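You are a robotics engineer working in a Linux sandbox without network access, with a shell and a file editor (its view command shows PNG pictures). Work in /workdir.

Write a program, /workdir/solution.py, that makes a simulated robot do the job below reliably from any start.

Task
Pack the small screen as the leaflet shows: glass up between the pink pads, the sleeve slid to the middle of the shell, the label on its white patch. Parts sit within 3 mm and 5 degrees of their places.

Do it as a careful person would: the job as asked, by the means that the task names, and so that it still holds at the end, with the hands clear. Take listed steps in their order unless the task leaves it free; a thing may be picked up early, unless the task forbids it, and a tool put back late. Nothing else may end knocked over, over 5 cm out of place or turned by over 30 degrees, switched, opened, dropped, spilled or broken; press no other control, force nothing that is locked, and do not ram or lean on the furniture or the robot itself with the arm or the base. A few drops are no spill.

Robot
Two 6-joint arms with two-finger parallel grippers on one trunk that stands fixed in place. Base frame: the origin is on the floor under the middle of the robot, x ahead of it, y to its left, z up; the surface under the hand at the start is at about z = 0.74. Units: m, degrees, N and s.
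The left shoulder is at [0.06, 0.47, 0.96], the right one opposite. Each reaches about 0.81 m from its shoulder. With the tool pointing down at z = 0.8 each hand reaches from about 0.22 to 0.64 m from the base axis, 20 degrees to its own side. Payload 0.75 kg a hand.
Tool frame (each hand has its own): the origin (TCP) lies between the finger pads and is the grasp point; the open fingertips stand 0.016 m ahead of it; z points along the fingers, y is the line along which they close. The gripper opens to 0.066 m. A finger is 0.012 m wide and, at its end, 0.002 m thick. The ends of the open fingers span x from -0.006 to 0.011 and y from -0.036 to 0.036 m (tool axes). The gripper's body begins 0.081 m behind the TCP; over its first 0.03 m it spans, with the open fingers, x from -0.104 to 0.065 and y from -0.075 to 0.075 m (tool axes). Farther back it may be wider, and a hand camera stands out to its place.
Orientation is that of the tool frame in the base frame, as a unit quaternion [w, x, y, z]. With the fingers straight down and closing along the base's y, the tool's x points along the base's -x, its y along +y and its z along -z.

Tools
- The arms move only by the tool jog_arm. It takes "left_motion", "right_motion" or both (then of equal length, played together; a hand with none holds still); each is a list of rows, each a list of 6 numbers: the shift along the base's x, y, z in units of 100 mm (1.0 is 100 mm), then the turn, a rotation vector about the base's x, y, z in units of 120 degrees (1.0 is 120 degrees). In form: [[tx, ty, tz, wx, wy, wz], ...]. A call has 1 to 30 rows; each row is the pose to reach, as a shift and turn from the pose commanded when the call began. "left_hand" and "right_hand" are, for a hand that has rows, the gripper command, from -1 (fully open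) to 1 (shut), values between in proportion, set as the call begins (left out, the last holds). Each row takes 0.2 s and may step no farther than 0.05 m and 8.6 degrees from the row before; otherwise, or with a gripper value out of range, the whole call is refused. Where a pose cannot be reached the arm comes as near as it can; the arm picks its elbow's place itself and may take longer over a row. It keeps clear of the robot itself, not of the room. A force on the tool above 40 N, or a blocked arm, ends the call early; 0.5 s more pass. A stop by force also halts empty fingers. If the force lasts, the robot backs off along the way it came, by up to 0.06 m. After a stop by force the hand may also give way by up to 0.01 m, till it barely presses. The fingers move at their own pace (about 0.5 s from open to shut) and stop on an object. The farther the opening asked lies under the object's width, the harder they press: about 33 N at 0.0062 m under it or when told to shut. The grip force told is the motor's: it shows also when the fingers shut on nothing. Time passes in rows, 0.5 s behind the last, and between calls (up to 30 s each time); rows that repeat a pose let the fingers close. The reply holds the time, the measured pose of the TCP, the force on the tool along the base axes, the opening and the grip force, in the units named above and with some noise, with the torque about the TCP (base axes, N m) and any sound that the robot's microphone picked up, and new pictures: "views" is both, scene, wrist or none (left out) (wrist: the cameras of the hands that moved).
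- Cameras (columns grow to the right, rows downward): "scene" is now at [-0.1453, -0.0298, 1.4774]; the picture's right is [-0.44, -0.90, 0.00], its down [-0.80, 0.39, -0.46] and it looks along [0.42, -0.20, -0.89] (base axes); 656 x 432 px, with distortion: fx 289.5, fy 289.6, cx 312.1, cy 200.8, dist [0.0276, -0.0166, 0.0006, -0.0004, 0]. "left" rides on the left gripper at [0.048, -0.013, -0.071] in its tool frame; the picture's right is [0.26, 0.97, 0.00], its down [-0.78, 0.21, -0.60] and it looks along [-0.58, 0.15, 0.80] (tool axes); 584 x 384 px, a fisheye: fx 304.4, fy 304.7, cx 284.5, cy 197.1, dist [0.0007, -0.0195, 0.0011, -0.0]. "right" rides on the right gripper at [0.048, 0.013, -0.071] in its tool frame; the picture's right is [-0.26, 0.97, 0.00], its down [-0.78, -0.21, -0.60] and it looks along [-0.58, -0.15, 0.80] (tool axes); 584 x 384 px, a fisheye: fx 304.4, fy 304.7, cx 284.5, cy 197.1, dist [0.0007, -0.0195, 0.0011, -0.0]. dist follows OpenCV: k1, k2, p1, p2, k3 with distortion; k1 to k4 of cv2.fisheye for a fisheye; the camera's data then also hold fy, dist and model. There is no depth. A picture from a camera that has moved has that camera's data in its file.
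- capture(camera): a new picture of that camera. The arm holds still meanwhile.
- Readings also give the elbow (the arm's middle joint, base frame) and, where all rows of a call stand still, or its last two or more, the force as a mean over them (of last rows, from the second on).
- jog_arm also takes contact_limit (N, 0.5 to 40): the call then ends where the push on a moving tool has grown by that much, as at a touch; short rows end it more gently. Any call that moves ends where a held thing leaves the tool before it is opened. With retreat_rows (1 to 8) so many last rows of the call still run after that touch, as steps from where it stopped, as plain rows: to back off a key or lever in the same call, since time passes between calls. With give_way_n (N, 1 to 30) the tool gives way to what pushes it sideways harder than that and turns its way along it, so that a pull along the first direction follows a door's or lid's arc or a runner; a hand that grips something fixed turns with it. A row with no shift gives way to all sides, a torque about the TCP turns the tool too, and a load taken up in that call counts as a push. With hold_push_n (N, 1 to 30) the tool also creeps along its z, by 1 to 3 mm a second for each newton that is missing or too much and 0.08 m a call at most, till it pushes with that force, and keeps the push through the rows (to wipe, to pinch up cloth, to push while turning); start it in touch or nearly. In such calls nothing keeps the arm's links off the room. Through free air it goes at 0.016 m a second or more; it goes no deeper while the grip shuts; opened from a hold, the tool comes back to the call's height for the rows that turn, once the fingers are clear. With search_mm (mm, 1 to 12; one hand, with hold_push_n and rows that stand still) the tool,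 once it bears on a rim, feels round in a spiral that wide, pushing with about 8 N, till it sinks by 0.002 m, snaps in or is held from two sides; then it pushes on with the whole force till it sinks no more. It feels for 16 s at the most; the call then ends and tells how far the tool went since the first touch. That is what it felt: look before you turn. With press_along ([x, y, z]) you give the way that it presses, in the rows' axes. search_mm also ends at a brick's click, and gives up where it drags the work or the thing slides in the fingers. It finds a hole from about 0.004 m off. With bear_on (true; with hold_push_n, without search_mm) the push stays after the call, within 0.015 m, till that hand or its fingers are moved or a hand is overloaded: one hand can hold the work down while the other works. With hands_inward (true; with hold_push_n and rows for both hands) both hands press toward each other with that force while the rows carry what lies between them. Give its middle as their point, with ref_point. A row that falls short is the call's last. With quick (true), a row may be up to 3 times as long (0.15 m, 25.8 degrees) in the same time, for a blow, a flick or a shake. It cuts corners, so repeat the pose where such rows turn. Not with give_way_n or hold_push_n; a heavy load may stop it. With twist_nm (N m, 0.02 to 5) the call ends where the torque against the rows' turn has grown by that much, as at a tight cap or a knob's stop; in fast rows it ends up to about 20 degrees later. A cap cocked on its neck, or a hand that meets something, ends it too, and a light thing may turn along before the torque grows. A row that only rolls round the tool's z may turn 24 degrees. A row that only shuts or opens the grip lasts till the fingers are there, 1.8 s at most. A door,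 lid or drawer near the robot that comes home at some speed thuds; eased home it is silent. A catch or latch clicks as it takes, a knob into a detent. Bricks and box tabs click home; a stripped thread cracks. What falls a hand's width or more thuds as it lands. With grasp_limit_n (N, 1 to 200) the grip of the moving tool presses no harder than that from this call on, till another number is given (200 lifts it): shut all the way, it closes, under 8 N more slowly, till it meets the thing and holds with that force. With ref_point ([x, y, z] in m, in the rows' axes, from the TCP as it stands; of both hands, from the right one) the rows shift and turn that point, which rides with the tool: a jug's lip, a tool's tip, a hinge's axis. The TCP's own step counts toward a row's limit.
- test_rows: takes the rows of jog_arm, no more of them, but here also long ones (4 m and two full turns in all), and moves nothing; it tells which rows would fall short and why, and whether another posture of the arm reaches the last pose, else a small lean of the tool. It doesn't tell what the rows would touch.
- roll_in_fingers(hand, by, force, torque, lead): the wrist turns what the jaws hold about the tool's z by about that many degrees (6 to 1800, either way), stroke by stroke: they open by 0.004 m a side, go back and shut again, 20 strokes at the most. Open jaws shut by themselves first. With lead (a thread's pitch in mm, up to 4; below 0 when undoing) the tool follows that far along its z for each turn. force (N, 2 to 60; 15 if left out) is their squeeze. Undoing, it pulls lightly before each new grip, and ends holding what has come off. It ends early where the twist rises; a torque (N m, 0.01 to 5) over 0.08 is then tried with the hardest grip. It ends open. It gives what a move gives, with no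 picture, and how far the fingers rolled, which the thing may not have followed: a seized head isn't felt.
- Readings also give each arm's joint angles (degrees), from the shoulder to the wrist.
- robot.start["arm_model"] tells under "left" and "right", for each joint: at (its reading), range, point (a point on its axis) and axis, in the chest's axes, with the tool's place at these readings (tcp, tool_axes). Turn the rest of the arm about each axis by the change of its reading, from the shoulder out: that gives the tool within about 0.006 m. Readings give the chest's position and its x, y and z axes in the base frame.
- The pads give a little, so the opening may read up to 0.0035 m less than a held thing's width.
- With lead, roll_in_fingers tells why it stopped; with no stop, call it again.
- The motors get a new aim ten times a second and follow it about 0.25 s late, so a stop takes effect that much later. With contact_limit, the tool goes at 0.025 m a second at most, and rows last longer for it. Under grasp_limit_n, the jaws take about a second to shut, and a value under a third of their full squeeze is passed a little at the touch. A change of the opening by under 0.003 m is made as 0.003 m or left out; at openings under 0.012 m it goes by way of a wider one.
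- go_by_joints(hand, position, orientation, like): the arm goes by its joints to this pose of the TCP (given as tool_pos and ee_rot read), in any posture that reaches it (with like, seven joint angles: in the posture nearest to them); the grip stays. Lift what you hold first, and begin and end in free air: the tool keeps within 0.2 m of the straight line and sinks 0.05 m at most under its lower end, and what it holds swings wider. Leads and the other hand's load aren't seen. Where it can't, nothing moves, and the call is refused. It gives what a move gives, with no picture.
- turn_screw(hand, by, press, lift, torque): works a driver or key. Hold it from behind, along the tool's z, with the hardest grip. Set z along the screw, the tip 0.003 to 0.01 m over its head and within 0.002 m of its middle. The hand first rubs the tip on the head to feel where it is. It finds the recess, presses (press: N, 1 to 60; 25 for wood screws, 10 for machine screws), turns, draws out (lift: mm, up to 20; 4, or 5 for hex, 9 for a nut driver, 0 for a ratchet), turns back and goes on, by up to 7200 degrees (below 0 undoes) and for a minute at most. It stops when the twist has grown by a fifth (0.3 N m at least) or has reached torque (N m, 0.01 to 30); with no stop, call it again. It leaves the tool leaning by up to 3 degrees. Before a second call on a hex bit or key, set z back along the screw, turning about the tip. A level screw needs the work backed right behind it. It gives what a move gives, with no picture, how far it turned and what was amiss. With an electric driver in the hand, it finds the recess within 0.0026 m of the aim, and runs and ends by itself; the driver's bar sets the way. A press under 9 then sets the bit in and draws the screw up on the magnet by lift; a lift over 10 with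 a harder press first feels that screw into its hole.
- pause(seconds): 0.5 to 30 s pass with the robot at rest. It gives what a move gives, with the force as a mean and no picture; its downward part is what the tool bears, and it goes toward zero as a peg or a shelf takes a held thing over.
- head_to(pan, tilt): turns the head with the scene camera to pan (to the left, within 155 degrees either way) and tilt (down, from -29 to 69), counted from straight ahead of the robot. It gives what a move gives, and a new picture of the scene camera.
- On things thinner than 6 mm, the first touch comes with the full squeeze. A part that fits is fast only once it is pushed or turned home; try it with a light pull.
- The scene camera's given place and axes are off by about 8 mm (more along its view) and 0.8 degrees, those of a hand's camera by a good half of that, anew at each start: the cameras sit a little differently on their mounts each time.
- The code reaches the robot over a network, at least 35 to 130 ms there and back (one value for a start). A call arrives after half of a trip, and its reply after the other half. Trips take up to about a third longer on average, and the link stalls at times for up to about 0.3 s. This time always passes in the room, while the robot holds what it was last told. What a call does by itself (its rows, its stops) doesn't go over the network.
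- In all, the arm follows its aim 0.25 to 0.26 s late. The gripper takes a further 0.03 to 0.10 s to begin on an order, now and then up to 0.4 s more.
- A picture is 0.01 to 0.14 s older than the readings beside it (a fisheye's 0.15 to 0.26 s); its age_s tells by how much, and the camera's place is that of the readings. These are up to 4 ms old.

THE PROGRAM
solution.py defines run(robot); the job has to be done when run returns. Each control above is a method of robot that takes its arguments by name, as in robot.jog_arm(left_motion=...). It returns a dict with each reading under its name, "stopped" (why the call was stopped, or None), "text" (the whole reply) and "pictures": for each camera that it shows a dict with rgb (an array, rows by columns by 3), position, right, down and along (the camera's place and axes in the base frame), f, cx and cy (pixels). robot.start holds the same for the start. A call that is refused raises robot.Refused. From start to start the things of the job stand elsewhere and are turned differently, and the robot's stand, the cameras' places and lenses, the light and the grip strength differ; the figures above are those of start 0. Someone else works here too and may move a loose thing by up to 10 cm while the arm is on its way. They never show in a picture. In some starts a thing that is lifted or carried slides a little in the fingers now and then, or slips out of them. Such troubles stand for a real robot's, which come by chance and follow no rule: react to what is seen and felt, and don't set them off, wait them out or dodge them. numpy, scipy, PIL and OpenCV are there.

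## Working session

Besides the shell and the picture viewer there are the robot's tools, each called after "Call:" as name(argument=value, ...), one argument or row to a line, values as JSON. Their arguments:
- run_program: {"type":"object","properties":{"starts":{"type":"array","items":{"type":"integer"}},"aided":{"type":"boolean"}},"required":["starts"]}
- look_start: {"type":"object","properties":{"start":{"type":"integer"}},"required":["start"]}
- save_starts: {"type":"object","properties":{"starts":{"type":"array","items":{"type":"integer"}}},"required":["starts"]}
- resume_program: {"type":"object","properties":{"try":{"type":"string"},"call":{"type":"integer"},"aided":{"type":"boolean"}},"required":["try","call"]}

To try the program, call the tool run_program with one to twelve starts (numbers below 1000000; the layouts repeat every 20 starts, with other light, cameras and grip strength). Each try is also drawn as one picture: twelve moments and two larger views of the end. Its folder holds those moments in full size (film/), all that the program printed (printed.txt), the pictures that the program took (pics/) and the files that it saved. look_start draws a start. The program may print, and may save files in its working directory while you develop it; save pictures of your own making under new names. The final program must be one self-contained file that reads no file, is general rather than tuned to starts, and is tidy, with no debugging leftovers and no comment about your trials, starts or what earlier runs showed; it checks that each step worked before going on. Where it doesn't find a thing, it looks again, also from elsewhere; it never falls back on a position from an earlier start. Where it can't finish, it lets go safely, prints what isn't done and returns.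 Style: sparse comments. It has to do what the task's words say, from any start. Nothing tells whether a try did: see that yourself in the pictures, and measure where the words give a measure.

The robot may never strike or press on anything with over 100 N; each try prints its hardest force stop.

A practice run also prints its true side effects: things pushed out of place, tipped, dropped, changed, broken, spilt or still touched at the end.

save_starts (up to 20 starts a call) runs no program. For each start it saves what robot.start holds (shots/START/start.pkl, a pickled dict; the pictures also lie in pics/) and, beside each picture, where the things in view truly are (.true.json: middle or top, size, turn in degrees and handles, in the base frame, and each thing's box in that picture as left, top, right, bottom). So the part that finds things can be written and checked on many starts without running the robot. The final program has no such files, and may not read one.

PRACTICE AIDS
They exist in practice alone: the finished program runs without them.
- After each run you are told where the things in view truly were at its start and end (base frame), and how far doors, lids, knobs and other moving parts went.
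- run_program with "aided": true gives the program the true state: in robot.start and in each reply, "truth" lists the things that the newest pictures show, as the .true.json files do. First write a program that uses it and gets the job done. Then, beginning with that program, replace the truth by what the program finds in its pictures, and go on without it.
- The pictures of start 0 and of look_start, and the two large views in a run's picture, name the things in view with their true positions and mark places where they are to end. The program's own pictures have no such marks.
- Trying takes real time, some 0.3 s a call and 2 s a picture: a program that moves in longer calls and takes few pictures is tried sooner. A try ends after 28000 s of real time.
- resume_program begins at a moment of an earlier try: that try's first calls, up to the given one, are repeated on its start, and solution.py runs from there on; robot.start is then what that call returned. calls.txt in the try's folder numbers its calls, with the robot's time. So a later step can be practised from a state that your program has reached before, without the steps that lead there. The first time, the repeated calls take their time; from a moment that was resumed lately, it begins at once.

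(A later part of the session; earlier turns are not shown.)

```bash
cd /workdir; cat src/p1_geometry.py src/p2_vision.py
```

```text
"""Packs the small screen: pad, screen and pad into the shell, the sleeve over it, the label on top.

Parts are located by fitting their outlines to the hand cameras' pictures. The same fits calibrate
the arms' joint offsets, and the fingers in view calibrate the cameras' mounts.
"""
import collections
import functools
import itertools

import cv2
import numpy as np
from scipy.spatial import ConvexHull
from scipy.spatial.transform import Rotation

MM = 0.001
DEG = np.pi / 180
TABLE_Z = 0.74
inv = np.linalg.inv
norm = np.linalg.norm


class Trouble(Exception):
    """A step that cannot go on as planned."""


# ---------------------------------------------------------------- geometry

def shift(x=0.0, y=0.0, z=0.0):
    T = np.eye(4)
    T[:3, 3] = x, y, z
    return T


def turn(axis, degrees):
    c, s = np.cos(degrees * DEG), np.sin(degrees * DEG)
    i, j = {"x": (1, 2), "y": (2, 0), "z": (0, 1)}[axis]
    T = np.eye(4)
    T[i, i], T[i, j], T[j, i], T[j, j] = c, -s, s, c
    return T


HALF_TURN = turn("z", 180)


def flat(x, y, yaw, z=TABLE_Z):
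    return shift(x, y, z) @ turn("z", yaw)


def yaw_of(T):
    return np.arctan2(T[1, 0], T[0, 0]) / DEG


def tilt_of(T):
    return np.arccos(np.clip(T[2, 2], -1, 1)) / DEG


def wrap(angle, period=360):
    return (angle + period / 2) % period - period / 2


def from_twist(x):
    T = shift(*x[:3])
    T[:3, :3] = cv2.Rodrigues(np.array(x[3:], float))[0]
    return T


def to_twist(T):
    return np.r_[T[:3, 3], Rotation.from_matrix(T[:3, :3]).as_rotvec()]


def blend(A, B, f):
    return A @ from_twist(f * to_twist(inv(A) @ B))


def carry(T, points):
    return np.asarray(points) @ T[:3, :3].T + T[:3, 3]


def unit(v):
    return v / (norm(v, axis=-1, keepdims=True) + 1e-12)


def slopes(f, size, step=1e-6):
    """Value and Jacobian of f at zero."""
    value = f(np.zeros(size))
    return value, np.array([(f(step * d) - value) / step for d in np.eye(size)]).T


def box(x0, x1, y0, y1, z0, z1):
    return np.array(list(itertools.product((x0, x1), (y0, y1), (z0, z1))), float)


def rounded(half_x, half_y, radius, z0, z1):
    cut = radius * 0.6
    return np.vstack([box(-half_x, half_x, cut - half_y, half_y - cut, z0, z1),
                      box(cut - half_x, half_x - cut, -half_y, half_y, z0, z1)])


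class Body:
    """Convex pieces (corners in mm, each with a colour) and points along their edges."""

    def __init__(self, pieces, gap=3):
        self.planes, points, tangents = [], [], []
        self.colours = np.array([colour for _, colour in pieces] + [GROUND])
        self.corners = np.vstack([corners for corners, _ in pieces]) * MM
        for corners, _ in pieces:
            hull = ConvexHull(corners)
            planes = np.unique(hull.equations.round(6), axis=0)
            self.planes.append(planes * [1, 1, 1, MM])
            touch = np.abs(corners @ planes[:, :3].T + planes[:, 3]) < 0.01
            for i, j in itertools.combinations(hull.vertices, 2):
                edge = corners[j] - corners[i]
                if (touch[i] & touch[j]).sum() > 1 and norm(edge) > 4.5:
                    n = int(np.ceil(norm(edge) / gap))
                    points += [corners[i] + edge * (k + 0.5) / n for k in range(n)]
                    tangents += [unit(edge)] * n
        self.points, self.tangents = np.array(points) * MM, np.array(tangents)

    def cast(self, T, rays):
        """Depth and colour where the rays of a camera meet the body, which it sees at T."""
        eye, rays = inv(T)[:3, 3], rays @ T[:3, :3]
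        depths = []
        for planes in self.planes:
            rate = rays @ planes[:, :3].T + 1e-12
            t = -(planes[:, :3] @ eye + planes[:, 3]) / rate
            enter, leave = np.where(rate < 0, t, 0).max(1), np.where(rate > 0, t, FAR).min(1)
            depths.append(np.where(enter < leave, enter, FAR + 1))
        depths = np.array(depths + [np.full(len(rays), FAR)])
        return depths.min(0), self.colours[depths.argmin(0)]

    def distance(self, T, points):
        """A lower bound of the distance of the points from the body at T."""
        local = carry(inv(T), points)
        return np.min([(local @ p[:, :3].T + p[:, 3]).max(-1) for p in self.planes], axis=0)


# ---------------------------------------------------------------- the things, each with its origin under its middle

FAR = 9.0
GROUND, GREY, PINK, DARK, BLACK, NAVY, LINER, WHITE, FILLING = range(9)
FLOOR, PAD_H, SCREEN_H, SHELL_H, SLEEVE_H, RIB_H, BLOCK_H = np.array([2, 4, 3.6, 14, 17.2, 14, 45.2]) * MM
SHELL_HALF, SLEEVE_HALF, LABEL_HALF, LABEL_OUT = np.array([56.8, 48, 25, 27]) * MM


def shell_body(level):
    """The shell, filled up to a level."""
    pieces = [(box(-16.9, 16.9, -24.3, 24.3, 0, 1.7), GREY)]
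    if level > FLOOR:
        pieces.append((box(-49.9, 49.9, -25.3, 25.3, 1.6, level / MM), FILLING))
    nose = np.vstack([box(49.8, 52.6, -28.13, 28.13, 0, 14), box(56.85, 56.85, -25.7, 25.7, 4, 11.7)[:4]])
    for end in (1, -1):
        pieces += [(nose * [end, 1, 1], GREY), (box(16.9, 49.8, -25.2, 25.2, 0, 1.7) * [end, 1, 1], GREY)]
        pieces += [(box(16.9, 49.8, 25.2, 28.13, 0, 14) * [end, side, 1], GREY) for side in (1, -1)]
    return Body(pieces)


def pad_body(width):
    """A pad, squeezed to a width."""
    return Body([(box(-49, 49, -width / MM / 2, width / MM / 2, 2.2, 3), PINK)], gap=2)


SHELL = shell_body(FLOOR)
# The pads' and the screen's edges are rounded, so their outlines lie a little below their tops.
PAD = pad_body(0.049)
SCREEN = Body([(rounded(49, 24.4, 5, 2.3, 2.6), BLACK), (box(-37.25, 37.25, -24.42, 24.42, 2.28, 2.62), NAVY)], gap=2)
SLEEVE = Body([(box(-48, 48, -29.85, 29.85, 0, 17), DARK), (box(-28.9, 28.9, -18.1, 18.1, 16, 17.02), WHITE)])
REST = Body([(box(-65.2, 65.2, -145, 145, 0, 3.5), DARK)]
            + [(box(x - 3.5, x + 3.5, -139.5, 139.5, 3.5, 14), DARK) for x in (-27, 27)], gap=5)
BLOCK_PIECES = [(np.vstack([rounded(34.7, 34.7, 2.8, 1.6, 43), box(-32, 32, -32, 32, 0, 45)]), DARK),
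                (box(-33, 32.8, -30, 30, 44, 45.1), LINER)]
BLOCK = Body(BLOCK_PIECES + [(box(-52, -2, -13, 13, 45.05, 45.3), WHITE)])
LABEL = Body([(box(-25, 25, -13, 13, 0, 0.2), WHITE)], gap=1.5)
LEAFLET = Body([(np.vstack([box(0, 200, -215, 215, 0, 1), box(135, 160, -215, 215, 268, 269)]), WHITE)], gap=50)
TRUNK = Body([(box(-300, 165, -630, 630, 755, 835), DARK)]
             + [(box(-30, 135, y - 75, y + 75, 835, 915), DARK) for y in (-470, 470)], gap=500)

TIP = shift(3.5 * MM, 0, 15.7 * MM)
OPEN = 0.066


@functools.lru_cache(None)
def hand_body(opening):
    """The gripper about its fingertips, for an opening in mm."""
    tip = np.vstack([box(-2, 9, 0, 2, 16, 16)[::2], box(-24, 24, 0, 22, -42, -42)[::2]])
    pieces = [piece + [0, opening / 2, 0] for piece in (tip, box(-25, 30, 0, 26, -78, -36))]
    pieces += [piece * [1, -1, 1] for piece in pieces]
    pieces += [box(-23, 23, -76, 76, -102, -76), box(-36, 28, -32, 32, -225, -100),
               box(-110, -36, -25, 25, -132, -93), box(22, 65, -27, 27, -90, -62)]
    return Body([(piece - TIP[:3, 3] / MM, DARK) for piece in pieces], gap=14)


@functools.lru_cache(None)
def finger_shade(opening):
    """What the fingers may hide from their own camera."""
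    tip = np.vstack([box(-3, 10, -0.7, 3, 17, 17)[::2], box(-27, 28, 0, 30, -50, -50)[::2], [[20, 23, -30]]])
    pieces = [piece + [0, opening / 2, 0] for piece in (tip, box(-20, 30, 0, 42, -80, -32))]
    return Body([(piece * [1, side, 1], DARK) for piece in pieces for side in (1, -1)], gap=100)


# ---------------------------------------------------------------- pictures

# A view's fourth channel tells how green a pixel is, and is blind to the step from pink to grey.
LIGHT, MAGENTA, RED, BLUE, GREEN = np.array([[1 / 3, 1 / 3, 1 / 3, 0], [0.5, -1, 0.5, 0], [1, -1, 0, 0], [-1, 0, 1, 0],
                                             [0, 0, 0, 1]])
# For the colours inside and outside an edge: the channel that falls across it, and the least fall.
EDGES = {(GREY, GROUND): (-GREEN, 3.5), (PINK, GROUND): (RED, 12), (DARK, GROUND): (-LIGHT, 10),
         (BLACK, GROUND): (-LIGHT, 5), (NAVY, GROUND): (-LIGHT, 5), (NAVY, BLACK): (BLUE, 3.5),
         (WHITE, DARK): (LIGHT, 25), (LINER, DARK): (LIGHT, 25), (WHITE, GROUND): (LIGHT, 15), (WHITE, LINER): (BLUE, 9)}


def ramp(x, low, high):
    return np.clip((x - low) / (high - low), 0, 1)


class View:
    """A picture, its lens, and its camera's pose in the base frame."""

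    def __init__(self, picture):
        rgb = cv2.GaussianBlur(np.asarray(picture["rgb"], np.float32), (0, 0), 0.7)
        green = np.maximum(-(rgb @ MAGENTA[:3]), 0) * 150 / (rgb.mean(-1) + 40)
        self.image = np.dstack([rgb, green]).astype(np.float32)
        self.focal = np.array([picture["f"], picture.get("fy", picture["f"])])
        self.centre = np.array([picture["cx"], picture["cy"]])
        self.fisheye = picture.get("model") == "fisheye"
        self.angles = np.linspace(0, 1.5 if self.fisheye else 1.02, 1500)
        r = self.angles if self.fisheye else np.tan(self.angles)
        terms = list(picture.get("dist", []))[:4 if self.fisheye else 2]
        self.radii = r * (1 + sum(k * r ** (2 * i + 2) for i, k in enumerate(terms)))
        u, _, vt = np.linalg.svd(np.c_[picture["right"], picture["down"], picture["along"]])
        self.pose = shift(*picture["position"])
        self.pose[:3, :3] = u @ vt
        self.blockers = []
        self._colours = None

    def pixels(self, points):
        off_axis = np.arctan2(norm(points[..., :2], axis=-1), points[..., 2])
        radius = np.interp(off_axis, self.angles, self.radii, right=FAR)
        return unit(points[..., :2]) * radius[..., None] * self.focal + self.centre

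    def rays(self, pixels):
        plane = (pixels - self.centre) / self.focal
        off_axis = np.interp(norm(plane, axis=-1), self.radii, self.angles)[..., None]
        return np.concatenate([unit(plane) * np.sin(off_axis), np.cos(off_axis)], -1)

    def within(self, pixels, margin=4):
        height, width = self.image.shape[:2]
        inside = (pixels > margin).all(-1) & (pixels < [width - 1 - margin, height - 1 - margin]).all(-1)
        return inside & (norm(pixels - self.centre, axis=-1) < 285) if self.fisheye else inside

    def sample(self, pixels, image=None):
        u, v = np.moveaxis(pixels.astype(np.float32), -1, 0)
        return cv2.remap(self.image if image is None else image, u, v, cv2.INTER_LINEAR,
                         borderMode=cv2.BORDER_REPLICATE)

    def sees(self, points):
        """Which points (camera frame) lie in the picture with no known body before them."""
        seen = self.within(self.pixels(points))
        for body, T in self.blockers:
            seen[seen] = body.cast(T, unit(points[seen]))[0] > norm(points[seen], axis=-1) - MM
        return seen

    def colour(self, name):
        """How well each pixel fits a colour, judged against the green of the table."""
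        if self._colours is None:
            logs = np.log(self.image + 8)
            green, lit = -(logs @ MAGENTA), self.image[..., 1] > 45
            level = np.percentile(cv2.blur(green, (7, 7))[lit], 96) if lit.any() else 0.2
            table = lit & (cv2.blur(green, (7, 7)) > 0.65 * level)
            base = np.median(logs[table], 0) if table.any() else np.log([100, 125, 110, 30])
            logs = logs - base
            light, red = logs @ LIGHT, logs @ RED
            grey = logs @ MAGENTA / max(-(base @ MAGENTA), 0.1)
            yellow = -(logs @ BLUE)
            pink = ramp(red, 0.25, 0.42) * ramp(grey, 1.2, 1.7) * ramp(yellow, 0.9, 0.7) * ramp(light, -0.6, -0.4)
            table = ramp(grey, 0.6, 0.35) * ramp(light, -0.9, -0.6) * ramp(yellow, 0.3, 0.2)
            bright = ramp(light, 0.1, 0.3) * (1 - pink)
            self._colours = {
                "pink": pink, "table": table, "bright": bright,
                "dark": ramp(light, 0.1, -0.1) * (1 - table) * (1 - pink),
                "black": ramp(light, -0.65, -1.0),
                "navy": ramp(-yellow, 0.08, 0.2) * ramp(light, -0.2, -0.5),
                "grey": ramp(grey, 0.4, 0.65) * ramp(light, -0.35, -0.1) * (1 - pink)}
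            self._colours = {k: v.astype(np.float32) for k, v in self._colours.items()}
        return self._colours[name]

    def share(self, name, points):
        """The share of the visible points (camera frame) that show a colour, and how many are visible."""
        points = points[self.sees(points)]
        if not len(points):
            return 0.0, 0
        return float(self.sample(self.pixels(points)[None], self.colour(name)).mean()), len(points)


def find_edges(view, pixels, normals, channels, least, reach):
    """Where the channels fall most along the normals, within reach pixels, and whether they fall enough."""
    steps = np.arange(-reach - 2, reach + 2.01, 0.5)
    across = pixels[:, None] + steps[:, None] * normals[:, None]
    along = (normals[:, ::-1] * [-1, 1])[:, None]
    profile = sum(view.sample(across + k * along) for k in (-1, 0, 1)) / 3
    change = profile[:, :-6] - profile[:, 6:]
    fall = np.einsum("nsc,nc->ns", change, channels)
    peak = (fall[:, 1:-1] >= fall[:, 2:]) & (fall[:, 1:-1] > fall[:, :-2])
    k = (fall[:, 1:-1] * peak * np.exp(-0.5 * (steps[4:-4] / reach) ** 2)).argmax(1)
    rows = np.arange(len(k))
    found = peak[rows, k] & (fall[rows, k + 1] > least)
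    # Hue is blurred in these pictures, so the exact place comes from the whole change of colour.
    steep = np.einsum("nsc,nc->ns", profile[:, :-2] - profile[:, 2:], change[rows, k + 1])
    k = k + 1 + steep[rows[:, None], k[:, None] + np.arange(1, 6)].argmax(1)
    before, at, after = steep[rows, k - 1], steep[rows, k], steep[rows, k + 1]
    offset = steps[k + 1] + np.clip(0.25 * (before - after) / np.minimum(before - 2 * at + after, -1e-6), -0.3, 0.3)
    return pixels + np.where(found, offset, 0)[:, None] * normals, found


def outline(view, body, T):
    """The body's visible colour edges: points, pixels, outward normals, channels and least falls."""
    seen = carry(T, body.points)
    pixels, depth = view.pixels(seen), norm(seen, axis=1)
    normals = unit(view.pixels(carry(T, body.points + 0.1 * MM * body.tangents)) - pixels)[:, ::-1] * [-1, 1]
    keep = view.within(pixels) & (body.cast(T, unit(seen))[0] > depth - MM)
    points, pixels, normals, depth = body.points[keep], pixels[keep], normals[keep], depth[keep]
    far_a, a, b, far_b = (body.cast(T, view.rays(pixels + k * normals))[1] for k in (-1.5, -0.15, 0.15, 1.5))
    pairs = list(zip(np.maximum(a, b), np.minimum(a, b)))
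    keep = (far_a == a) & (far_b == b) & np.array([pair in EDGES for pair in pairs], bool)
    for other, there in view.blockers:
        for k in (-3, 3):
            behind = other.cast(there, view.rays(pixels + k * normals))[0]
            keep &= behind > np.where(np.maximum(a, b) == GREY, FAR - 1, depth - MM)
    normals = np.where((a < b)[:, None], -normals, normals)
    rules = [EDGES[pair] for pair, kept in zip(pairs, keep) if kept]
    return (points[keep], pixels[keep], normals[keep],
            np.array([r[0] for r in rules]).reshape(-1, 4), np.array([r[1] for r in rules]))


def slide_search(view, body, T, reach, swing):
    """The pose near T, slid and turned in its own plane, whose outline has most edges under it."""
    points, _, normals, channels, least = outline(view, body, T)
    if len(points) < 12:
        return T
    pixel = norm(T[:3, 3]) / view.focal[0]
    step = max(2.5 * pixel, reach / 16)
    grid = np.mgrid[-reach:reach + step / 2:step, -reach:reach + step / 2:step, 0:1].reshape(3, -1).T
    side = normals * max(2.5, step / pixel)
    best, best_score = T, -np.inf
    for yaw in np.arange(-swing, swing + 1, 3):
        pixels = view.pixels(carry(T, carry(turn("z", yaw), points) + grid[:, None]))
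        fall = ((view.sample(pixels - side) - view.sample(pixels + side)) * channels).sum(-1) / least
        score = (np.clip(fall, -0.5, 2) * view.within(pixels)).sum(1)
        if score.max() > best_score:
            best, best_score = T @ shift(*grid[score.argmax()]) @ turn("z", yaw), score.max()
    return best


class Fit:
    """A body's pose in a camera's frame, fitted to the edges near a guess with the given covariance."""

    def __init__(self, view, body, guess, spread, reaches=(7, 5, 3, 2, 2)):
        self.T, self.good, self.quality, self.count = guess, False, 0.0, 0
        prior = inv(spread)
        for reach in reaches:
            points, pixels, normals, channels, least = outline(view, body, self.T)
            if len(points) < 12:
                return
            edges, found = find_edges(view, pixels, normals, channels, least, reach)
            for _ in range(3):
                miss, J = slopes(lambda x: ((view.pixels(carry(self.T @ from_twist(x), points)) - edges)
                                            * normals).sum(1), 6)
                weight = found / ((0.25 * reach) ** 2 + miss ** 2)
                self.information = J.T @ (J * weight[:, None])
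                pull = J.T @ (weight * miss)
                off = to_twist(inv(guess) @ self.T)
                self.T = self.T @ from_twist(-np.linalg.solve(self.information + prior, pull + prior @ off))
            close = np.maximum(1, 0.45 * MM * view.focal[0] / norm(carry(self.T, points), axis=1))
            self.pixels, self.hits = pixels, found & (np.abs(miss) < close)
            self.quality, self.count = self.hits.mean(), len(points)
        self.good = self.quality > 0.65 and self.count > 30
        # The step that the edges alone would still ask for, free of the prior's pull.
        self.rest = -np.linalg.solve(self.information + 0.01 * prior, pull)


def spread_of(x, y, z, tilt, yaw):
    return np.diag(np.array([x * MM, y * MM, z * MM, tilt * DEG, tilt * DEG, yaw * DEG]) ** 2)


# A look is a height and zones: colours, weight, outer and inner rectangle (x0, x1, y0, y1 in mm).
def centred(half_x, half_y):
    return -half_x, half_x, -half_y, half_y


LOOKS = {
    "pad": (0.012, [(("pink",), 1, centred(46, 22), None), (("pink",), -0.8, centred(62, 38), centred(53, 29))]),
    "screen": (0.012, [(("black", "navy"), 1, centred(46, 22), None),
                       (("black", "navy"), -0.8, centred(60, 36), centred(53, 29)),
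                       (("pink", "table"), -0.6, centred(46, 22), None)]),
    "shell": (0.008, [(("grey",), 1, centred(52, 23), None), (("table",), 0.7, centred(75, 47), centred(65, 37))]),
    "loaded": (0.010, [(("grey", "pink", "black", "navy"), 0.6, centred(52, 23), None),
                       (("grey",), 0.5, centred(56, 28), centred(50, 25)),
                       (("table",), 0.7, centred(75, 47), centred(65, 37))]),
    "sleeve": (SLEEVE_H, [(("bright",), 0.8, centred(26, 15), None), (("dark",), 1, centred(46, 28), centred(33, 21)),
                          (("table",), 0.4, centred(72, 54), centred(62, 44))]),
    "block": (BLOCK_H, [(("bright",), 1, centred(29, 29), None), (("bright",), 0.3, (-50, -36, -10, 10), None),
                        (("bright",), -0.8, centred(48, 48), centred(37, 37)),
                        (("dark",), 0.15, centred(48, 48), centred(35, 35))]),
    "rest": (0.008, [(("dark", "pink"), 1, centred(60, 140), None),
                     (("table",), 0.6, centred(90, 170), centred(74, 154))]),
    "leaflet": (0.0, [(("grey",), 1, (8, 90, -200, 200), None), (("table",), 1, (-40, -10, -200, 200), None),
                      (("table",), 0.5, (0, 40, -290, 290), (-10, 50, -240, 240))]),
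}


def candidates(view, look, area, count=1, yaws=range(0, 180, 6), cell=2.5 * MM):
    """The best places for a look in the picture, seen from above: (score, x, y, yaw)."""
    height, zones = LOOKS[look]
    half = int(max(np.hypot(*np.abs(z[2]).reshape(2, 2).max(1)) for z in zones) * MM / cell) + 1
    xs = np.arange(area[0] - half * cell, area[1] + half * cell, cell)
    ys = np.arange(area[2] - half * cell, area[3] + half * cell, cell)
    ground = np.stack(np.meshgrid(xs, ys, [TABLE_Z + height], indexing="ij"), -1)[:, :, 0]
    seen = carry(inv(view.pose), ground)
    pixels, known = view.pixels(seen), view.sees(seen) & (norm(seen, axis=-1) < (0.45 if view.fisheye else 2))
    maps = [(2 * view.sample(pixels, np.max([view.colour(c) for c in z[0]], 0)) - 1) * known for z in zones]
    kernel = np.stack(np.mgrid[-half:half + 1, -half:half + 1], -1) * cell / MM
    scores = []
    for yaw in yaws:
        x, y = np.moveaxis(kernel @ turn("z", yaw)[:2, :2], -1, 0)
        total = 0
        for (_, weight, *rectangles), image in zip(zones, maps):
            outer, inner = (np.zeros(x.shape, bool) if r is None else (x > r[0]) & (x < r[1]) & (y > r[2]) & (y < r[3])
                            for r in rectangles)
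            mask = (outer & ~inner).astype(np.float32)
            total = total + cv2.matchTemplate(image.astype(np.float32), mask, cv2.TM_CCORR) * weight / mask.sum()
        scores.append(total / sum(abs(z[1]) for z in zones))
    best, best_yaw = np.max(scores, 0), np.argmax(scores, 0)
    xs, ys, found = xs[half:-half], ys[half:-half], []
    for _ in range(count):
        i, j = np.unravel_index(best.argmax(), best.shape)
        found.append((float(best[i, j]), xs[i], ys[j], yaws[best_yaw[i, j]]))
        best[np.hypot(xs[:, None] - xs[i], ys - ys[j]) < 0.04] = -1
    return found


# Straight outline edges of a finger (mm, y from its gripping face): tip, far side, back.
FINGER_EDGES = (((6.2, 0, 16.03), (0.6, 0, 15.61), 6, 1), ((-2.83, 0.41, 11.38), (-21.85, 5.72, -40.96), 25, 1),
                ((9.12, 3.15, 12.97), (16.37, 19.0, -23.24), 25, -1))


def fit_mount(shots, nominal):
    """The camera's pose in the tool frame, from its views of the fingers: [(view, opening)]."""
    points = np.vstack([np.linspace(a, b, n) for a, b, n, _ in FINGER_EDGES]) * MM
    tangents = np.vstack([[unit(np.subtract(b, a))] * n for a, b, n, _ in FINGER_EDGES]) * 0.1 * MM
    outward = np.concatenate([[side * sign] * n for side in (1, -1) for _, _, n, sign in FINGER_EDGES])

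    def edges_of(view, width, mount, offset=0):
        one = points + offset + [0, width / 2, 0]
        return view.pixels(carry(inv(mount), np.vstack([one, one * [1, -1, 1]])))

    def normals_of(view, width, mount):
        ahead = edges_of(view, width, mount, tangents) - edges_of(view, width, mount)
        return unit(ahead)[:, ::-1] * [-1, 1] * outward[:, None]

    def contrast(mount):
        view, width = shots[0]
        pixels = edges_of(view, width, mount)[None]
        return np.minimum((view.sample(pixels + side) - view.sample(pixels - side)) @ LIGHT, 30).sum()

    side = 4 * normals_of(*shots[0], nominal)
    grid = np.mgrid[-10:11:2, -10:11:2, -18:19:3].reshape(3, -1).T * MM
    mount = max((nominal @ shift(*d) for d in grid), key=contrast)
    prior = inv(spread_of(3, 3, 6.5, 0.3, 0.3))
    for reach in (10, 6, 4, 2, 2):
        marks = []
        for view, width in shots:
            pixels, normals = edges_of(view, width, mount), normals_of(view, width, mount)
            edges, found = find_edges(view, pixels, normals, np.tile(-LIGHT, (len(pixels), 1)), 16, reach)
            marks.append((edges, normals, found & view.within(pixels)))
        found = np.concatenate([m[2] for m in marks])
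        for _ in range(3):
            miss, J = slopes(lambda x: np.concatenate([((edges_of(*shot, mount @ from_twist(x)) - m[0]) * m[1]).sum(1)
                                                       for shot, m in zip(shots, marks)]), 6)
            weight = found / ((0.2 * reach) ** 2 + miss ** 2)
            pull = J.T @ (weight * miss) + prior @ to_twist(inv(nominal) @ mount)
            mount = mount @ from_twist(-np.linalg.solve(J.T @ (J * weight[:, None]) + prior, pull))
    return mount, (found & (np.abs(miss) < 0.7)).mean()
```

```bash
cd /workdir; cat src/p3_arm.py
```

```text
# ---------------------------------------------------------------- arms

LINKS = [shift(), shift(0.0595, 0, 0.3), shift(z=0.2), shift(z=0.1), shift(z=0.1047), shift(z=0.095)]
LOWEST, HIGHEST = np.array([[-150, -100, 30, -130, 12, -170], [150, 67, 170, 130, 122, 170]])
SIGNS = {"left": np.array([-1, 1, 1, -1, 1, -1]), "right": np.ones(6)}
DOWN = turn("y", 180)
# An arm's errors: joint offsets, height, the tool's seat, and a rest that changes with posture.
ERRORS = np.r_[2, 0.8, 0.8, 2.5, 2, 2, 1.5 * MM, [MM] * 3, [0.3 * DEG] * 3, [0.6 * MM] * 3, [0.15 * DEG] * 3]
POSTURAL = slice(13, 19)


def chain(base, q):
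    frames = [base]
    for axis, angle, link in zip("zyyzyz", q, LINKS):
        frames.append(frames[-1] @ turn(axis, angle) @ link)
    return frames


def solve(base, T):
    """The joint angles for a tool pose, elbow up; None beyond reach."""
    upper, kink, fore = np.hypot(0.0595, 0.3), np.arctan2(0.0595, 0.3), 0.3
    x, y, z = carry(inv(base) @ T, [0, 0, -0.1997])
    cosine = (x * x + y * y + z * z - upper ** 2 - fore ** 2) / (2 * upper * fore)
    if abs(cosine) > 1:
        return None
    bend = np.arccos(cosine)
    lean = np.arctan2(np.hypot(x, y), z) - np.arctan2(fore * np.sin(bend), upper + fore * cosine)
    q = np.array([np.arctan2(y, x), lean - kink, bend + kink]) / DEG
    R = (turn("z", q[0]) @ turn("y", q[1] + q[2])).T[:3, :3] @ T[:3, :3]
    return np.r_[q, np.array([np.arctan2(R[1, 2], R[0, 2]), np.arccos(R[2, 2]), np.arctan2(R[2, 1], -R[2, 0])]) / DEG]


def sag_and_friction(q):
    """By how many degrees a joint's command has to lead it: always, and in the sense of its motion."""
    radius = chain(np.eye(4), [0, *q[1:4]])[-1][0, 3]
    return np.array([0, 0.28 - 3.1 * radius, -0.56, 0, 0, 0]), np.array([0.28, 0.19 + radius, 0.4, 0.11, 0.2, 0.22])


def gap_between(A, B):
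    """Distance and angle (degrees) between two poses."""
    twist = to_twist(inv(A) @ B)
    return norm(twist[:3]), norm(twist[3:]) / DEG


class Arm:
    """One arm. Its poses are those of the point between the fingertips, where it truly is."""

    def __init__(self, robot, side):
        self.robot, self.side = robot, side
        self.base = shift(*np.add(robot.start["chest position"], robot.start["arm_model"][side]["point"][1]))
        self.errors = np.zeros(len(ERRORS))
        self.read(robot.start)
        self.given_mount = inv(self.reading) @ View(robot.start["pictures"][side]).pose
        self.mount, self.pictures = self.given_mount, 0
        self.held, self.grip, self.last_look = None, np.eye(4), self.pose
        self.anchor()

    def anchor(self):
        """Rows count from the commanded pose, which only an absolute move makes known."""
        self.command = chain(self.base, self.relaxed())[-1]
        orientation = np.roll(Rotation.from_matrix(self.command[:3, :3]).as_quat(), 1)
        try:
            self.read(self.robot.go_by_joints(hand=self.side, position=self.command[:3, 3].tolist(),
                                              orientation=orientation.tolist()))
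        except self.robot.Refused:
            self.command = self.reading

    def read(self, reply):
        side, self.reply = self.side, reply
        q = np.delete(reply[side + "_joint angles"], 2) * SIGNS[side]
        self.reading = chain(self.base, q)[-1]
        self.reading[:3, 3] = reply[side + "_tool_pos"]
        self.q = solve(self.base, self.reading)
        self.width, self.squeeze = reply[side + "_width"], reply[side + "_grip_force"]

    def seat(self, errors):
        return from_twist(errors[7:13]) @ from_twist(errors[POSTURAL]) @ TIP

    def pose_at(self, q, errors=None):
        errors = self.errors if errors is None else errors
        return chain(shift(z=errors[6]) @ self.base, q + errors[:6])[-1] @ self.seat(errors)

    @property
    def pose(self):
        return self.pose_at(self.q)

    @property
    def camera(self):
        return inv(TIP) @ self.mount

    def angles_for(self, T):
        q = solve(shift(z=self.errors[6]) @ self.base, T @ inv(self.seat(self.errors)))
        return None if q is None else q - self.errors[:6]

    def ease(self, T):
        """The degrees that the joints have to spare at a pose."""
        q = self.angles_for(T)
        return -np.inf if q is None else np.minimum(q - LOWEST, HIGHEST - q).min()

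    def picture(self):
        view = View(self.robot.capture(camera=self.side)["pictures"][self.side])
        if self.pictures < 4:
            self.pictures += 1
            self.given_mount = blend(self.given_mount, inv(self.reading) @ view.pose, 1 / (self.pictures + 1))
        self.q = solve(self.base, view.pose @ inv(self.given_mount))
        view.pose = self.pose @ self.camera
        return view

    def play(self, commands, **options):
        """Sends joint commands as rows of tool poses."""
        poses = [chain(self.base, q)[-1] for q in commands]
        rows = [[*(T - self.command)[:3, 3] * 10, *to_twist(T @ inv(self.command))[3:] / DEG / 120] for T in poses]
        reply = self.robot.jog_arm(**{self.side + "_motion": np.round(rows, 6).tolist()}, **options)
        self.read(reply)
        self.command = poses[-1]
        if reply["stopped"] or "out of reach" in reply["text"]:
            self.anchor()
            raise Trouble(f"the {self.side} arm was stopped: {reply['stopped'] or 'out of reach'}")

    def follow(self, path, **options):
        """Runs through joint angles. A joint that need not move keeps its command."""
        commands, before = [solve(self.base, self.command)], self.q
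        for q in path:
            sag, friction = sag_and_friction(q)
            moved = np.abs(q - before) > 0.06
            command = np.where(moved, q + sag + 0.9 * friction * np.sign(q - before), commands[-1])
            distance, angle = gap_between(chain(self.base, commands[-1])[-1], chain(self.base, command)[-1])
            commands += list(np.linspace(commands[-1], command, 2 + int(max(distance / 0.045, angle / 7.5)))[1:])
            before = np.where(moved, q, before)
        for i in range(1, len(commands), 20):
            self.play(commands[i:i + 20], **options)

    def line(self, start, goal, pace):
        """Joint angles along a straight line of the fingertips, or None."""
        a, b = self.angles_for(start), self.angles_for(goal)
        if a is None or b is None:
            return None
        swing = max(np.abs(b - a).max(), gap_between(start, goal)[1])
        count = int(np.ceil(1.5 * max(gap_between(start, goal)[0] / pace, swing / min(6.5, pace * 400), 0.1)))
        path = []
        for s in np.linspace(0, 1, count + 1)[1:]:
            s = s * s * (3 - 2 * s)
            T = self.pose_at(a + s * (b - a))
            T[:3, 3] = (start + s * (goal - start))[:3, 3]
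            path.append(self.angles_for(T))
        return None if any(q is None for q in path) else path

    def go(self, goal, pace=0.02):
        path = self.line(self.pose, goal, pace)
        if path is None:
            raise Trouble(f"the {self.side} arm cannot reach")
        self.follow(path + path[-1:] * 2)

    def relaxed(self):
        """The command that leaves no joint straining against its friction."""
        return self.q + sag_and_friction(self.q)[0]

    def levers(self, point=(0, 0, 0)):
        """How a point of the hand moves for each degree of the three big joints."""
        return slopes(lambda d: carry(self.pose_at(self.q + np.r_[d, 0, 0, 0]), point), 3)[1]

    def nudge(self, miss):
        """Moves joints by a little. The wrist goes in jerks, so it rests unless it is asked to move."""
        command, relaxed, friction = solve(self.base, self.command), self.relaxed(), sag_and_friction(self.q)[1]
        slack = np.maximum(0.75 * friction - np.sign(miss) * (command - relaxed), 0)
        command = command + 0.75 * miss + np.sign(miss) * slack
        command[3:] = np.where(miss[3:] == 0, relaxed[3:], command[3:])
        self.play([command] * 2)

    def settle(self, goal, within, point=(0, 0, 0), axes=np.eye(3)):
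        """Creeps in free air until a point of the hand is in place, within limits (mm) along the axes."""
        limits = np.multiply(within, MM)
        for attempt in range(25):
            wrist = np.r_[(self.angles_for(goal) - self.q)[3:5], to_twist(inv(self.pose) @ goal)[5] / DEG]
            wrist[np.abs(wrist) < np.multiply((0.9, 0.9, 0.25), 1 if attempt < 8 else 3)] = 0
            off = inv(axes) @ (carry(goal, point) - carry(self.pose, point))
            if wrist.any():
                self.nudge(np.r_[0, 0, 0, wrist])
            elif (np.abs(off) > limits).any():
                miss = np.linalg.solve(self.levers(point), axes @ np.where(np.abs(off) > limits / 2, off, 0))
                self.nudge(np.r_[np.where(np.abs(miss) > 0.025, miss, 0), 0, 0, 0])
            else:
                return

    def sink(self, depth):
        """Commands the fingertips lower by the shoulder alone, which keeps them on a smooth arc."""
        shoulder, (sag, friction), count = np.arange(6) == 1, sag_and_friction(self.q), int(depth / (1.5 * MM)) + 1
        start = np.where(shoulder, np.maximum(solve(self.base, self.command), self.q + sag + 0.7 * friction),
                         self.relaxed())
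        step = shoulder * -depth / self.levers()[2, 1]
        self.play([start + step * min(1, (i + 1) / count) for i in range(min(count + 1, 30))])

    def sink_to(self, height):
        for _ in range(4):
            depth = self.pose[2, 3] - height
            if depth < 0.6 * MM:
                return
            self.sink(max(0.7 * depth, depth - 1.5 * MM))

    def press(self, height, beyond):
        """Comes down on a surface. The soft joints make about a newton of each millimetre beyond it."""
        self.sink(max(self.pose[2, 3] - height, 0) + beyond)

    def open_to(self, width, force=200):
        """Moving fingers shake the joints loose, so these are relieved meanwhile."""
        self.play([self.relaxed()] * (3 if force > 20 else 1), grasp_limit_n=force,
                  **{self.side + "_hand": 1 - 2 * width / OPEN})
        if force <= 20:
            self.read(self.robot.pause(seconds=2))
```

```bash
cd /workdir; cat src/p4_world.py
```

```text
# ---------------------------------------------------------------- what is known of the room

TABLE_AREA = (0.17, 0.72, -0.62, 0.6)
KINDS = {"rest": REST, "pad": PAD, "screen": SCREEN, "shell": SHELL, "sleeve": SLEEVE, "block": BLOCK, "label": LABEL}


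class Thing:
    def __init__(self, name, kind, slot):
        self.name, self.look, self.slot = name, kind, slot
        self.kind = self.body = KINDS[kind]
        self.thin = kind in ("pad", "screen")
        self.pose = self.home = None

    def spread(self, place, yaw):
        return spread_of(place, place, *((8, 6) if self.thin else (0.1, 0.05)), yaw)


class World:
    """A Kalman filter over both arms' errors and the things' poses, and moves that keep clear of them."""

    def __init__(self, robot):
        self.robot = robot
        self.left, self.right = self.arms = [Arm(robot, side) for side in ("left", "right")]
        size = len(ERRORS)
        for i, arm in enumerate(self.arms):
            arm.slot = np.arange(size) + i * size
        names = ("rest", "block", "first pad", "second pad", "screen", "shell", "sleeve", "label")
        self.things = {name: Thing(name, name.split()[-1], np.arange(6) + 2 * size + 6 * i)
                       for i, name in enumerate(names)}
        self.cov = np.diag(np.r_[ERRORS, ERRORS, np.ones(6 * len(names))] ** 2)
        self.fixed, self.last_view = [(TRUNK, np.eye(4))], None

    def put(self, thing, pose, spread):
        thing.pose = pose
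        self.cov[thing.slot] = self.cov[:, thing.slot] = 0
        self.cov[np.ix_(thing.slot, thing.slot)] = spread

    def let_go(self, arm, by=2):
        """What a hand held stays where the hand believed it to be."""
        thing, arm.held = arm.held, None
        pose = arm.pose @ arm.grip
        _, H = slopes(lambda x: to_twist(inv(pose) @ arm.pose_at(arm.q, arm.errors + x) @ arm.grip), len(ERRORS))
        if not thing.thin:
            pose, H[2:5] = flat(*pose[:2, 3], yaw_of(pose)), 0
        cross = H @ self.cov[arm.slot]
        self.cov[thing.slot], self.cov[:, thing.slot] = cross, cross.T
        self.cov[np.ix_(thing.slot, thing.slot)] = cross[:, arm.slot] @ H.T + thing.spread(by, by)
        thing.pose, thing.body = pose, PAD if thing.kind is PAD else thing.body

    def loosen(self, thing, by):
        """Allows for a thing having slid by so many millimetres and degrees."""
        self.cov[np.ix_(thing.slot, thing.slot)] += spread_of(by, by, 0, 0, by)

    def lying(self, *but):
        return [t for t in self.things.values()
                if t.pose is not None and t not in but and all(t is not arm.held for arm in self.arms)]

    def other(self, arm):
        return self.left if arm is self.right else self.right

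    def scenery(self, *but):
        return self.fixed + [(t.body, t.pose) for t in self.lying(*but)]

    def bodies(self, arm, *but):
        """Everything with a known shape, apart from an arm and what it holds."""
        found = self.scenery(*but)
        for other in self.arms:
            if other is not arm:
                found.append((hand_body(round(other.width / MM)), other.pose))
                if other.held and other.held not in but:
                    found.append((other.held.body, other.pose @ other.grip))
        return found

    # ------------------------------------------------------------ seeing

    def picture(self, arm):
        distance, angle = gap_between(arm.last_look, arm.pose)
        kept, slot = np.exp(-distance / 0.15 - angle / 60), arm.slot[POSTURAL]
        arm.errors[POSTURAL] *= kept
        self.cov[slot] *= kept
        self.cov[:, slot] *= kept
        self.cov[slot, slot] += (1 - kept ** 2) * ERRORS[POSTURAL] ** 2
        arm.last_look = arm.pose
        self.last_view = arm.picture()
        return self.last_view

    def aim(self, view, arm, thing, *but):
        """Prepares a view for looking at one thing: its camera's pose and what stands in the way."""
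        view.pose = arm.pose @ arm.camera
        bodies = self.bodies(arm, thing, *but) + [(finger_shade(round(arm.width / MM)), arm.pose @ inv(TIP))]
        if arm.held and arm.held is not thing:
            bodies.append((arm.held.body, arm.pose @ arm.grip))
        view.blockers = [(body, inv(view.pose) @ T) for body, T in bodies]

    def relative(self, arm, thing, x):
        camera = arm.pose_at(arm.q, arm.errors + x[:-6]) @ arm.camera
        return inv(camera) @ thing.pose @ from_twist(x[-6:])

    def expect(self, arm, thing):
        """A thing's pose in the camera, and how uncertain that is."""
        slots = np.r_[arm.slot, thing.slot]
        guess = self.relative(arm, thing, np.zeros(len(slots)))
        _, H = slopes(lambda x: to_twist(inv(guess) @ self.relative(arm, thing, x)), len(slots))
        return guess, H @ self.cov[np.ix_(slots, slots)] @ H.T

    def absorb(self, arm, thing, fit, limit=np.inf):
        """Takes a fit into the filter, unless it disagrees with it beyond the limit."""
        slots, measured = np.r_[arm.slot, thing.slot], fit.T @ from_twist(fit.rest)
        ray = inv(measured)[:3, 3]
        noise = 4 * inv(fit.information + inv(spread_of(300, 300, 300, 100, 100))) + spread_of(0.1, 0.1, 0.1, 0.15, 0.1)
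        noise[:3, :3] += 0.003 ** 2 * np.outer(ray, ray)
        x = np.zeros(len(self.cov))
        for _ in range(3):
            miss, H = slopes(lambda d: to_twist(inv(measured) @ self.relative(arm, thing, x[slots] + d)), len(slots))
            S = H @ self.cov[np.ix_(slots, slots)] @ H.T + noise
            gain, news = self.cov[:, slots] @ H.T @ inv(S), H @ x[slots] - miss
            x = gain @ news
        self.surprise = news @ inv(S) @ news
        if self.surprise > limit:
            return False
        self.cov -= gain @ S @ gain.T
        self.cov = (self.cov + self.cov.T) / 2
        for each in self.arms:
            each.errors = each.errors + x[each.slot]
        for each in self.things.values():
            if each.pose is not None:
                each.pose = each.pose @ from_twist(x[each.slot])
        return True

    def track(self, view, arm, thing, least):
        """Measures a thing where it is expected."""
        guess, spread = self.expect(arm, thing)
        if np.sqrt(spread[0, 0] + spread[1, 1]) > 10 * MM:
            return False
        spread = 4 * spread + spread_of(1, 1, 0.5, 0.5, 1)
        if spread[0, 0] + spread[1, 1] > (3 * MM) ** 2:
            guess = slide_search(view, thing.body, guess, 10 * MM, 6)
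        fit = Fit(view, thing.body, guess, spread)
        return fit.good and fit.quality > least and self.absorb(arm, thing, fit, 40)

    def track_load(self, view, arm):
        """Measures how a thing sits between the fingers, where it may have slid and swung."""
        self.aim(view, arm, arm.held)
        body, guess = arm.held.body, inv(view.pose) @ arm.pose @ arm.grip
        spread = np.diag(np.r_[np.array([3, 0.6, 3]) * MM, np.array([1, 4, 1]) * DEG] ** 2)
        fits = []
        for drop, swing in itertools.product((0, 4), (0, 8, -8, 16, -16)):
            start = guess @ shift(z=-drop * MM) @ turn("y", swing)
            fits.append(Fit(view, body, slide_search(view, body, start, 10 * MM, 0) if swing else start, spread,
                            (12, 8, 5, 3, 2, 2)))
            if fits[-1].good and fits[-1].quality > 0.92:
                break
        fit = max(fits, key=lambda f: f.good * f.quality)
        if fit.good:
            arm.grip = inv(arm.pose) @ view.pose @ fit.T
        return fit.good

    def places(self, view, thing, area, least):
        """Where in an area the picture looks like the thing, and no twin of it is known to be."""
        yaws = range(-90, 91, 6) if thing.look == "block" else range(0, 180, 6)
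        twins = [t.pose[:2, 3] for t in self.lying(thing) if t.look == thing.look]
        return [flat(x, y, yaw, TABLE_Z + thing.thin * 0.01)
                for score, x, y, yaw in candidates(view, thing.look, area, 3, yaws)
                if score > least and all(norm(twin - (x, y)) > 0.045 for twin in twins)]

    def search(self, view, arm, thing):
        """Looks for a thing anywhere in the picture."""
        x, y = carry(view.pose, [0, 0, 0.15])[:2]
        for pose in self.places(view, thing, (x - 0.22, x + 0.22, y - 0.22, y + 0.22), 0.45):
            if thing.pose is not None and thing.look != "block" and pose[:2, 0] @ thing.pose[:2, 0] < 0:
                pose = pose @ HALF_TURN
            guess = slide_search(view, thing.body, inv(view.pose) @ pose, 10 * MM, 6)
            fit = Fit(view, thing.body, guess, spread_of(8, 8, 8, 5, 6), (9, 7, 5, 3, 2, 2))
            if fit.good:
                if thing.pose is not None and self.absorb(arm, thing, fit, 25):
                    return True
                self.put(thing, pose, thing.spread(50, 20))
                return self.absorb(arm, thing, fit)
        return False

    def look(self, arm, *wanted):
        """Takes a picture and measures what it shows. Tells whether the wanted things were among it."""
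        view, missing = self.picture(arm), []
        if arm.held in wanted and not self.track_load(view, arm):
            missing.append(arm.held)
        for thing in self.lying(*wanted) + [t for t in wanted if t is not arm.held]:
            self.aim(view, arm, thing)
            if thing.pose is not None:
                middle = carry(inv(view.pose), thing.pose[:3, 3])
                near = norm(middle) < 0.3 and view.within(view.pixels(middle), -60)
                if (near or thing in wanted) and self.track(view, arm, thing, 0.65 if thing in wanted else 0.85):
                    continue
            if thing in wanted and not self.search(view, arm, thing):
                missing.append(thing)
        return not missing

    def refine(self, arm, thing):
        """Measures a hand's load against the little that shows of a thing under it."""
        view = self.picture(arm)
        self.track_load(view, arm)
        self.aim(view, arm, thing)
        guess, spread = self.expect(arm, thing)
        fit = Fit(view, thing.body, guess, 4 * spread + spread_of(1, 1, 0.3, 0.2, 0.3), (5, 3, 2, 2))
        return fit.quality > 0.7 and self.absorb(arm, thing, fit, 25)

    def calibrate(self, arm):
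        """Finds the camera's seat from the fingers in its pictures."""
        for yaw in (0, 40, -40):
            arm.go(self.parking(arm) @ turn("z", yaw), 0.04)
            shots = []
            for width in (0.045, 0.02, OPEN):
                arm.open_to(width)
                shots.insert(0, (arm.picture(), arm.width))
            mount, quality = fit_mount(shots, arm.given_mount)
            if quality > 0.7:
                arm.mount = mount
                return
        raise Trouble(f"the {arm.side} camera does not show its fingers")

    # ------------------------------------------------------------ moving

    @staticmethod
    def parking(arm):
        return shift(0.27, 0, 0.01) @ arm.base @ DOWN

    def room(self, arm, T, width=None, but=(), bodies=None):
        """The clearance that a hand, with its load, has to spare at a pose."""
        hand = hand_body(round((arm.width if width is None else width) / MM))
        local = np.vstack([hand.points, hand.corners])
        need = np.minimum(0.1 * norm(local * [1, 0, 1], axis=1) - 0.5 * MM, 0.01)
        if arm.held and arm.held not in but:
            load = carry(arm.grip, arm.held.body.points[::3])
            local, need = np.vstack([local, load]), np.r_[need, np.full(len(load), 4 * MM)]
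        points = carry(T, local)
        spare = min((points[:, 2] - TABLE_Z - need).min() + 1.5 * MM, 0.66 - np.abs(points[:, 1]).max())
        for body, there in self.bodies(arm, *but) if bodies is None else bodies:
            if body.distance(there, T[:3, 3]) < 0.28:
                spare = min(spare, (body.distance(there, points) - need).min(), hand.distance(T, carry(there, body.corners)).min())
        return spare

    def travel(self, arm, goal, pace=0.04):
        """Goes up as far as needed, across, and down."""
        start = arm.pose
        for height in TABLE_Z + np.array([0.0, 0.02, 0.032, 0.05, 0.075, 0.11, 0.16, 0.22]):
            ends = [shift(z=max(height - T[2, 3], 0)) @ T for T in (start, goal)]
            path = arm.line(*ends, 0.025)
            if path and all(self.room(arm, T) > 3 * MM and arm.ease(T) > -4 for T in [ends[0], *map(arm.pose_at, path)]):
                for T in ends + [goal]:
                    if max(np.multiply(gap_between(arm.pose, T), (1 / MM, 4))) > 3:
                        arm.go(T, pace)
                return
        raise Trouble(f"the {arm.side} arm has no free way")

    def park(self, arm):
        self.travel(arm, self.parking(arm))

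    def viewpoint(self, arm, point, height, yaw):
        """A pose in reach, near the given yaw, from which a point is seen between the fingers."""
        outward = np.arctan2(*(point - arm.base[:3, 3])[1::-1]) / DEG
        for lean, swing in itertools.product((0, 15, 30, 45), (0, 30, -30, 60, -60, 90, -90)):
            T = (shift(*point) @ turn("z", outward) @ turn("y", -lean) @ turn("z", yaw + swing - outward)
                 @ shift(-0.35 * height, 0, height) @ DOWN)
            if arm.ease(T) > 4 and self.room(arm, T) > 0.015:
                return T
        return None

    def view_from(self, arm, point, height, yaw, *wanted):
        self.park(self.other(arm))
        T = self.viewpoint(arm, point, height, yaw)
        if T is None:
            return False
        self.travel(arm, T)
        return self.look(arm, *wanted)

    def nearest_arm(self, T):
        return min(self.arms, key=lambda arm: norm((T - arm.base)[:2, 3]))

    def survey(self, *wanted):
        """Rough places of things, from the head's camera."""
        for arm in self.arms:
            if not arm.held:
                self.park(arm)
        view = View(self.robot.head_to(pan=0, tilt=52)["pictures"]["scene"])
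        view.blockers = [(body, inv(view.pose) @ T) for body, T in self.bodies(None, *self.things.values())]
        if len(self.fixed) == 1:
            score, x, y, yaw = candidates(view, "leaflet", (0.4, 0.76, -0.4, 0.4), 1, range(-72, 73, 4), 5 * MM)[0]
            if score > 0.6:
                self.fixed.append((LEAFLET, flat(x, y, yaw)))
                view.blockers.append((LEAFLET, inv(view.pose) @ flat(x, y, yaw)))
        for thing in wanted:
            thing.pose = None
        for thing in wanted:
            for pose in self.places(view, thing, TABLE_AREA, 0.64)[:1]:
                self.put(thing, pose, thing.spread(20, 6))

    def find(self, thing, by=None):
        """Measures a thing from above: where it was, around there, then wherever it may be."""
        for attempt in range(2):
            if thing.pose is not None:
                arm, point = by or self.nearest_arm(thing.pose), thing.pose[:3, 3].copy()
                for height, yaw in ((0.11, 0), (0.18, 50), (0.18, -50)):
                    if self.view_from(arm, point, height, yaw, thing):
                        return
            self.survey(thing)
        for x, y in itertools.product((0.26, 0.45), np.arange(-0.5, 0.55, 0.2)):
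            if self.view_from(self.nearest_arm(shift(x, y)), np.array([x, y, TABLE_Z]), 0.2, 0, thing):
                return
        raise Trouble(f"the {thing.name} is nowhere to be seen")
```

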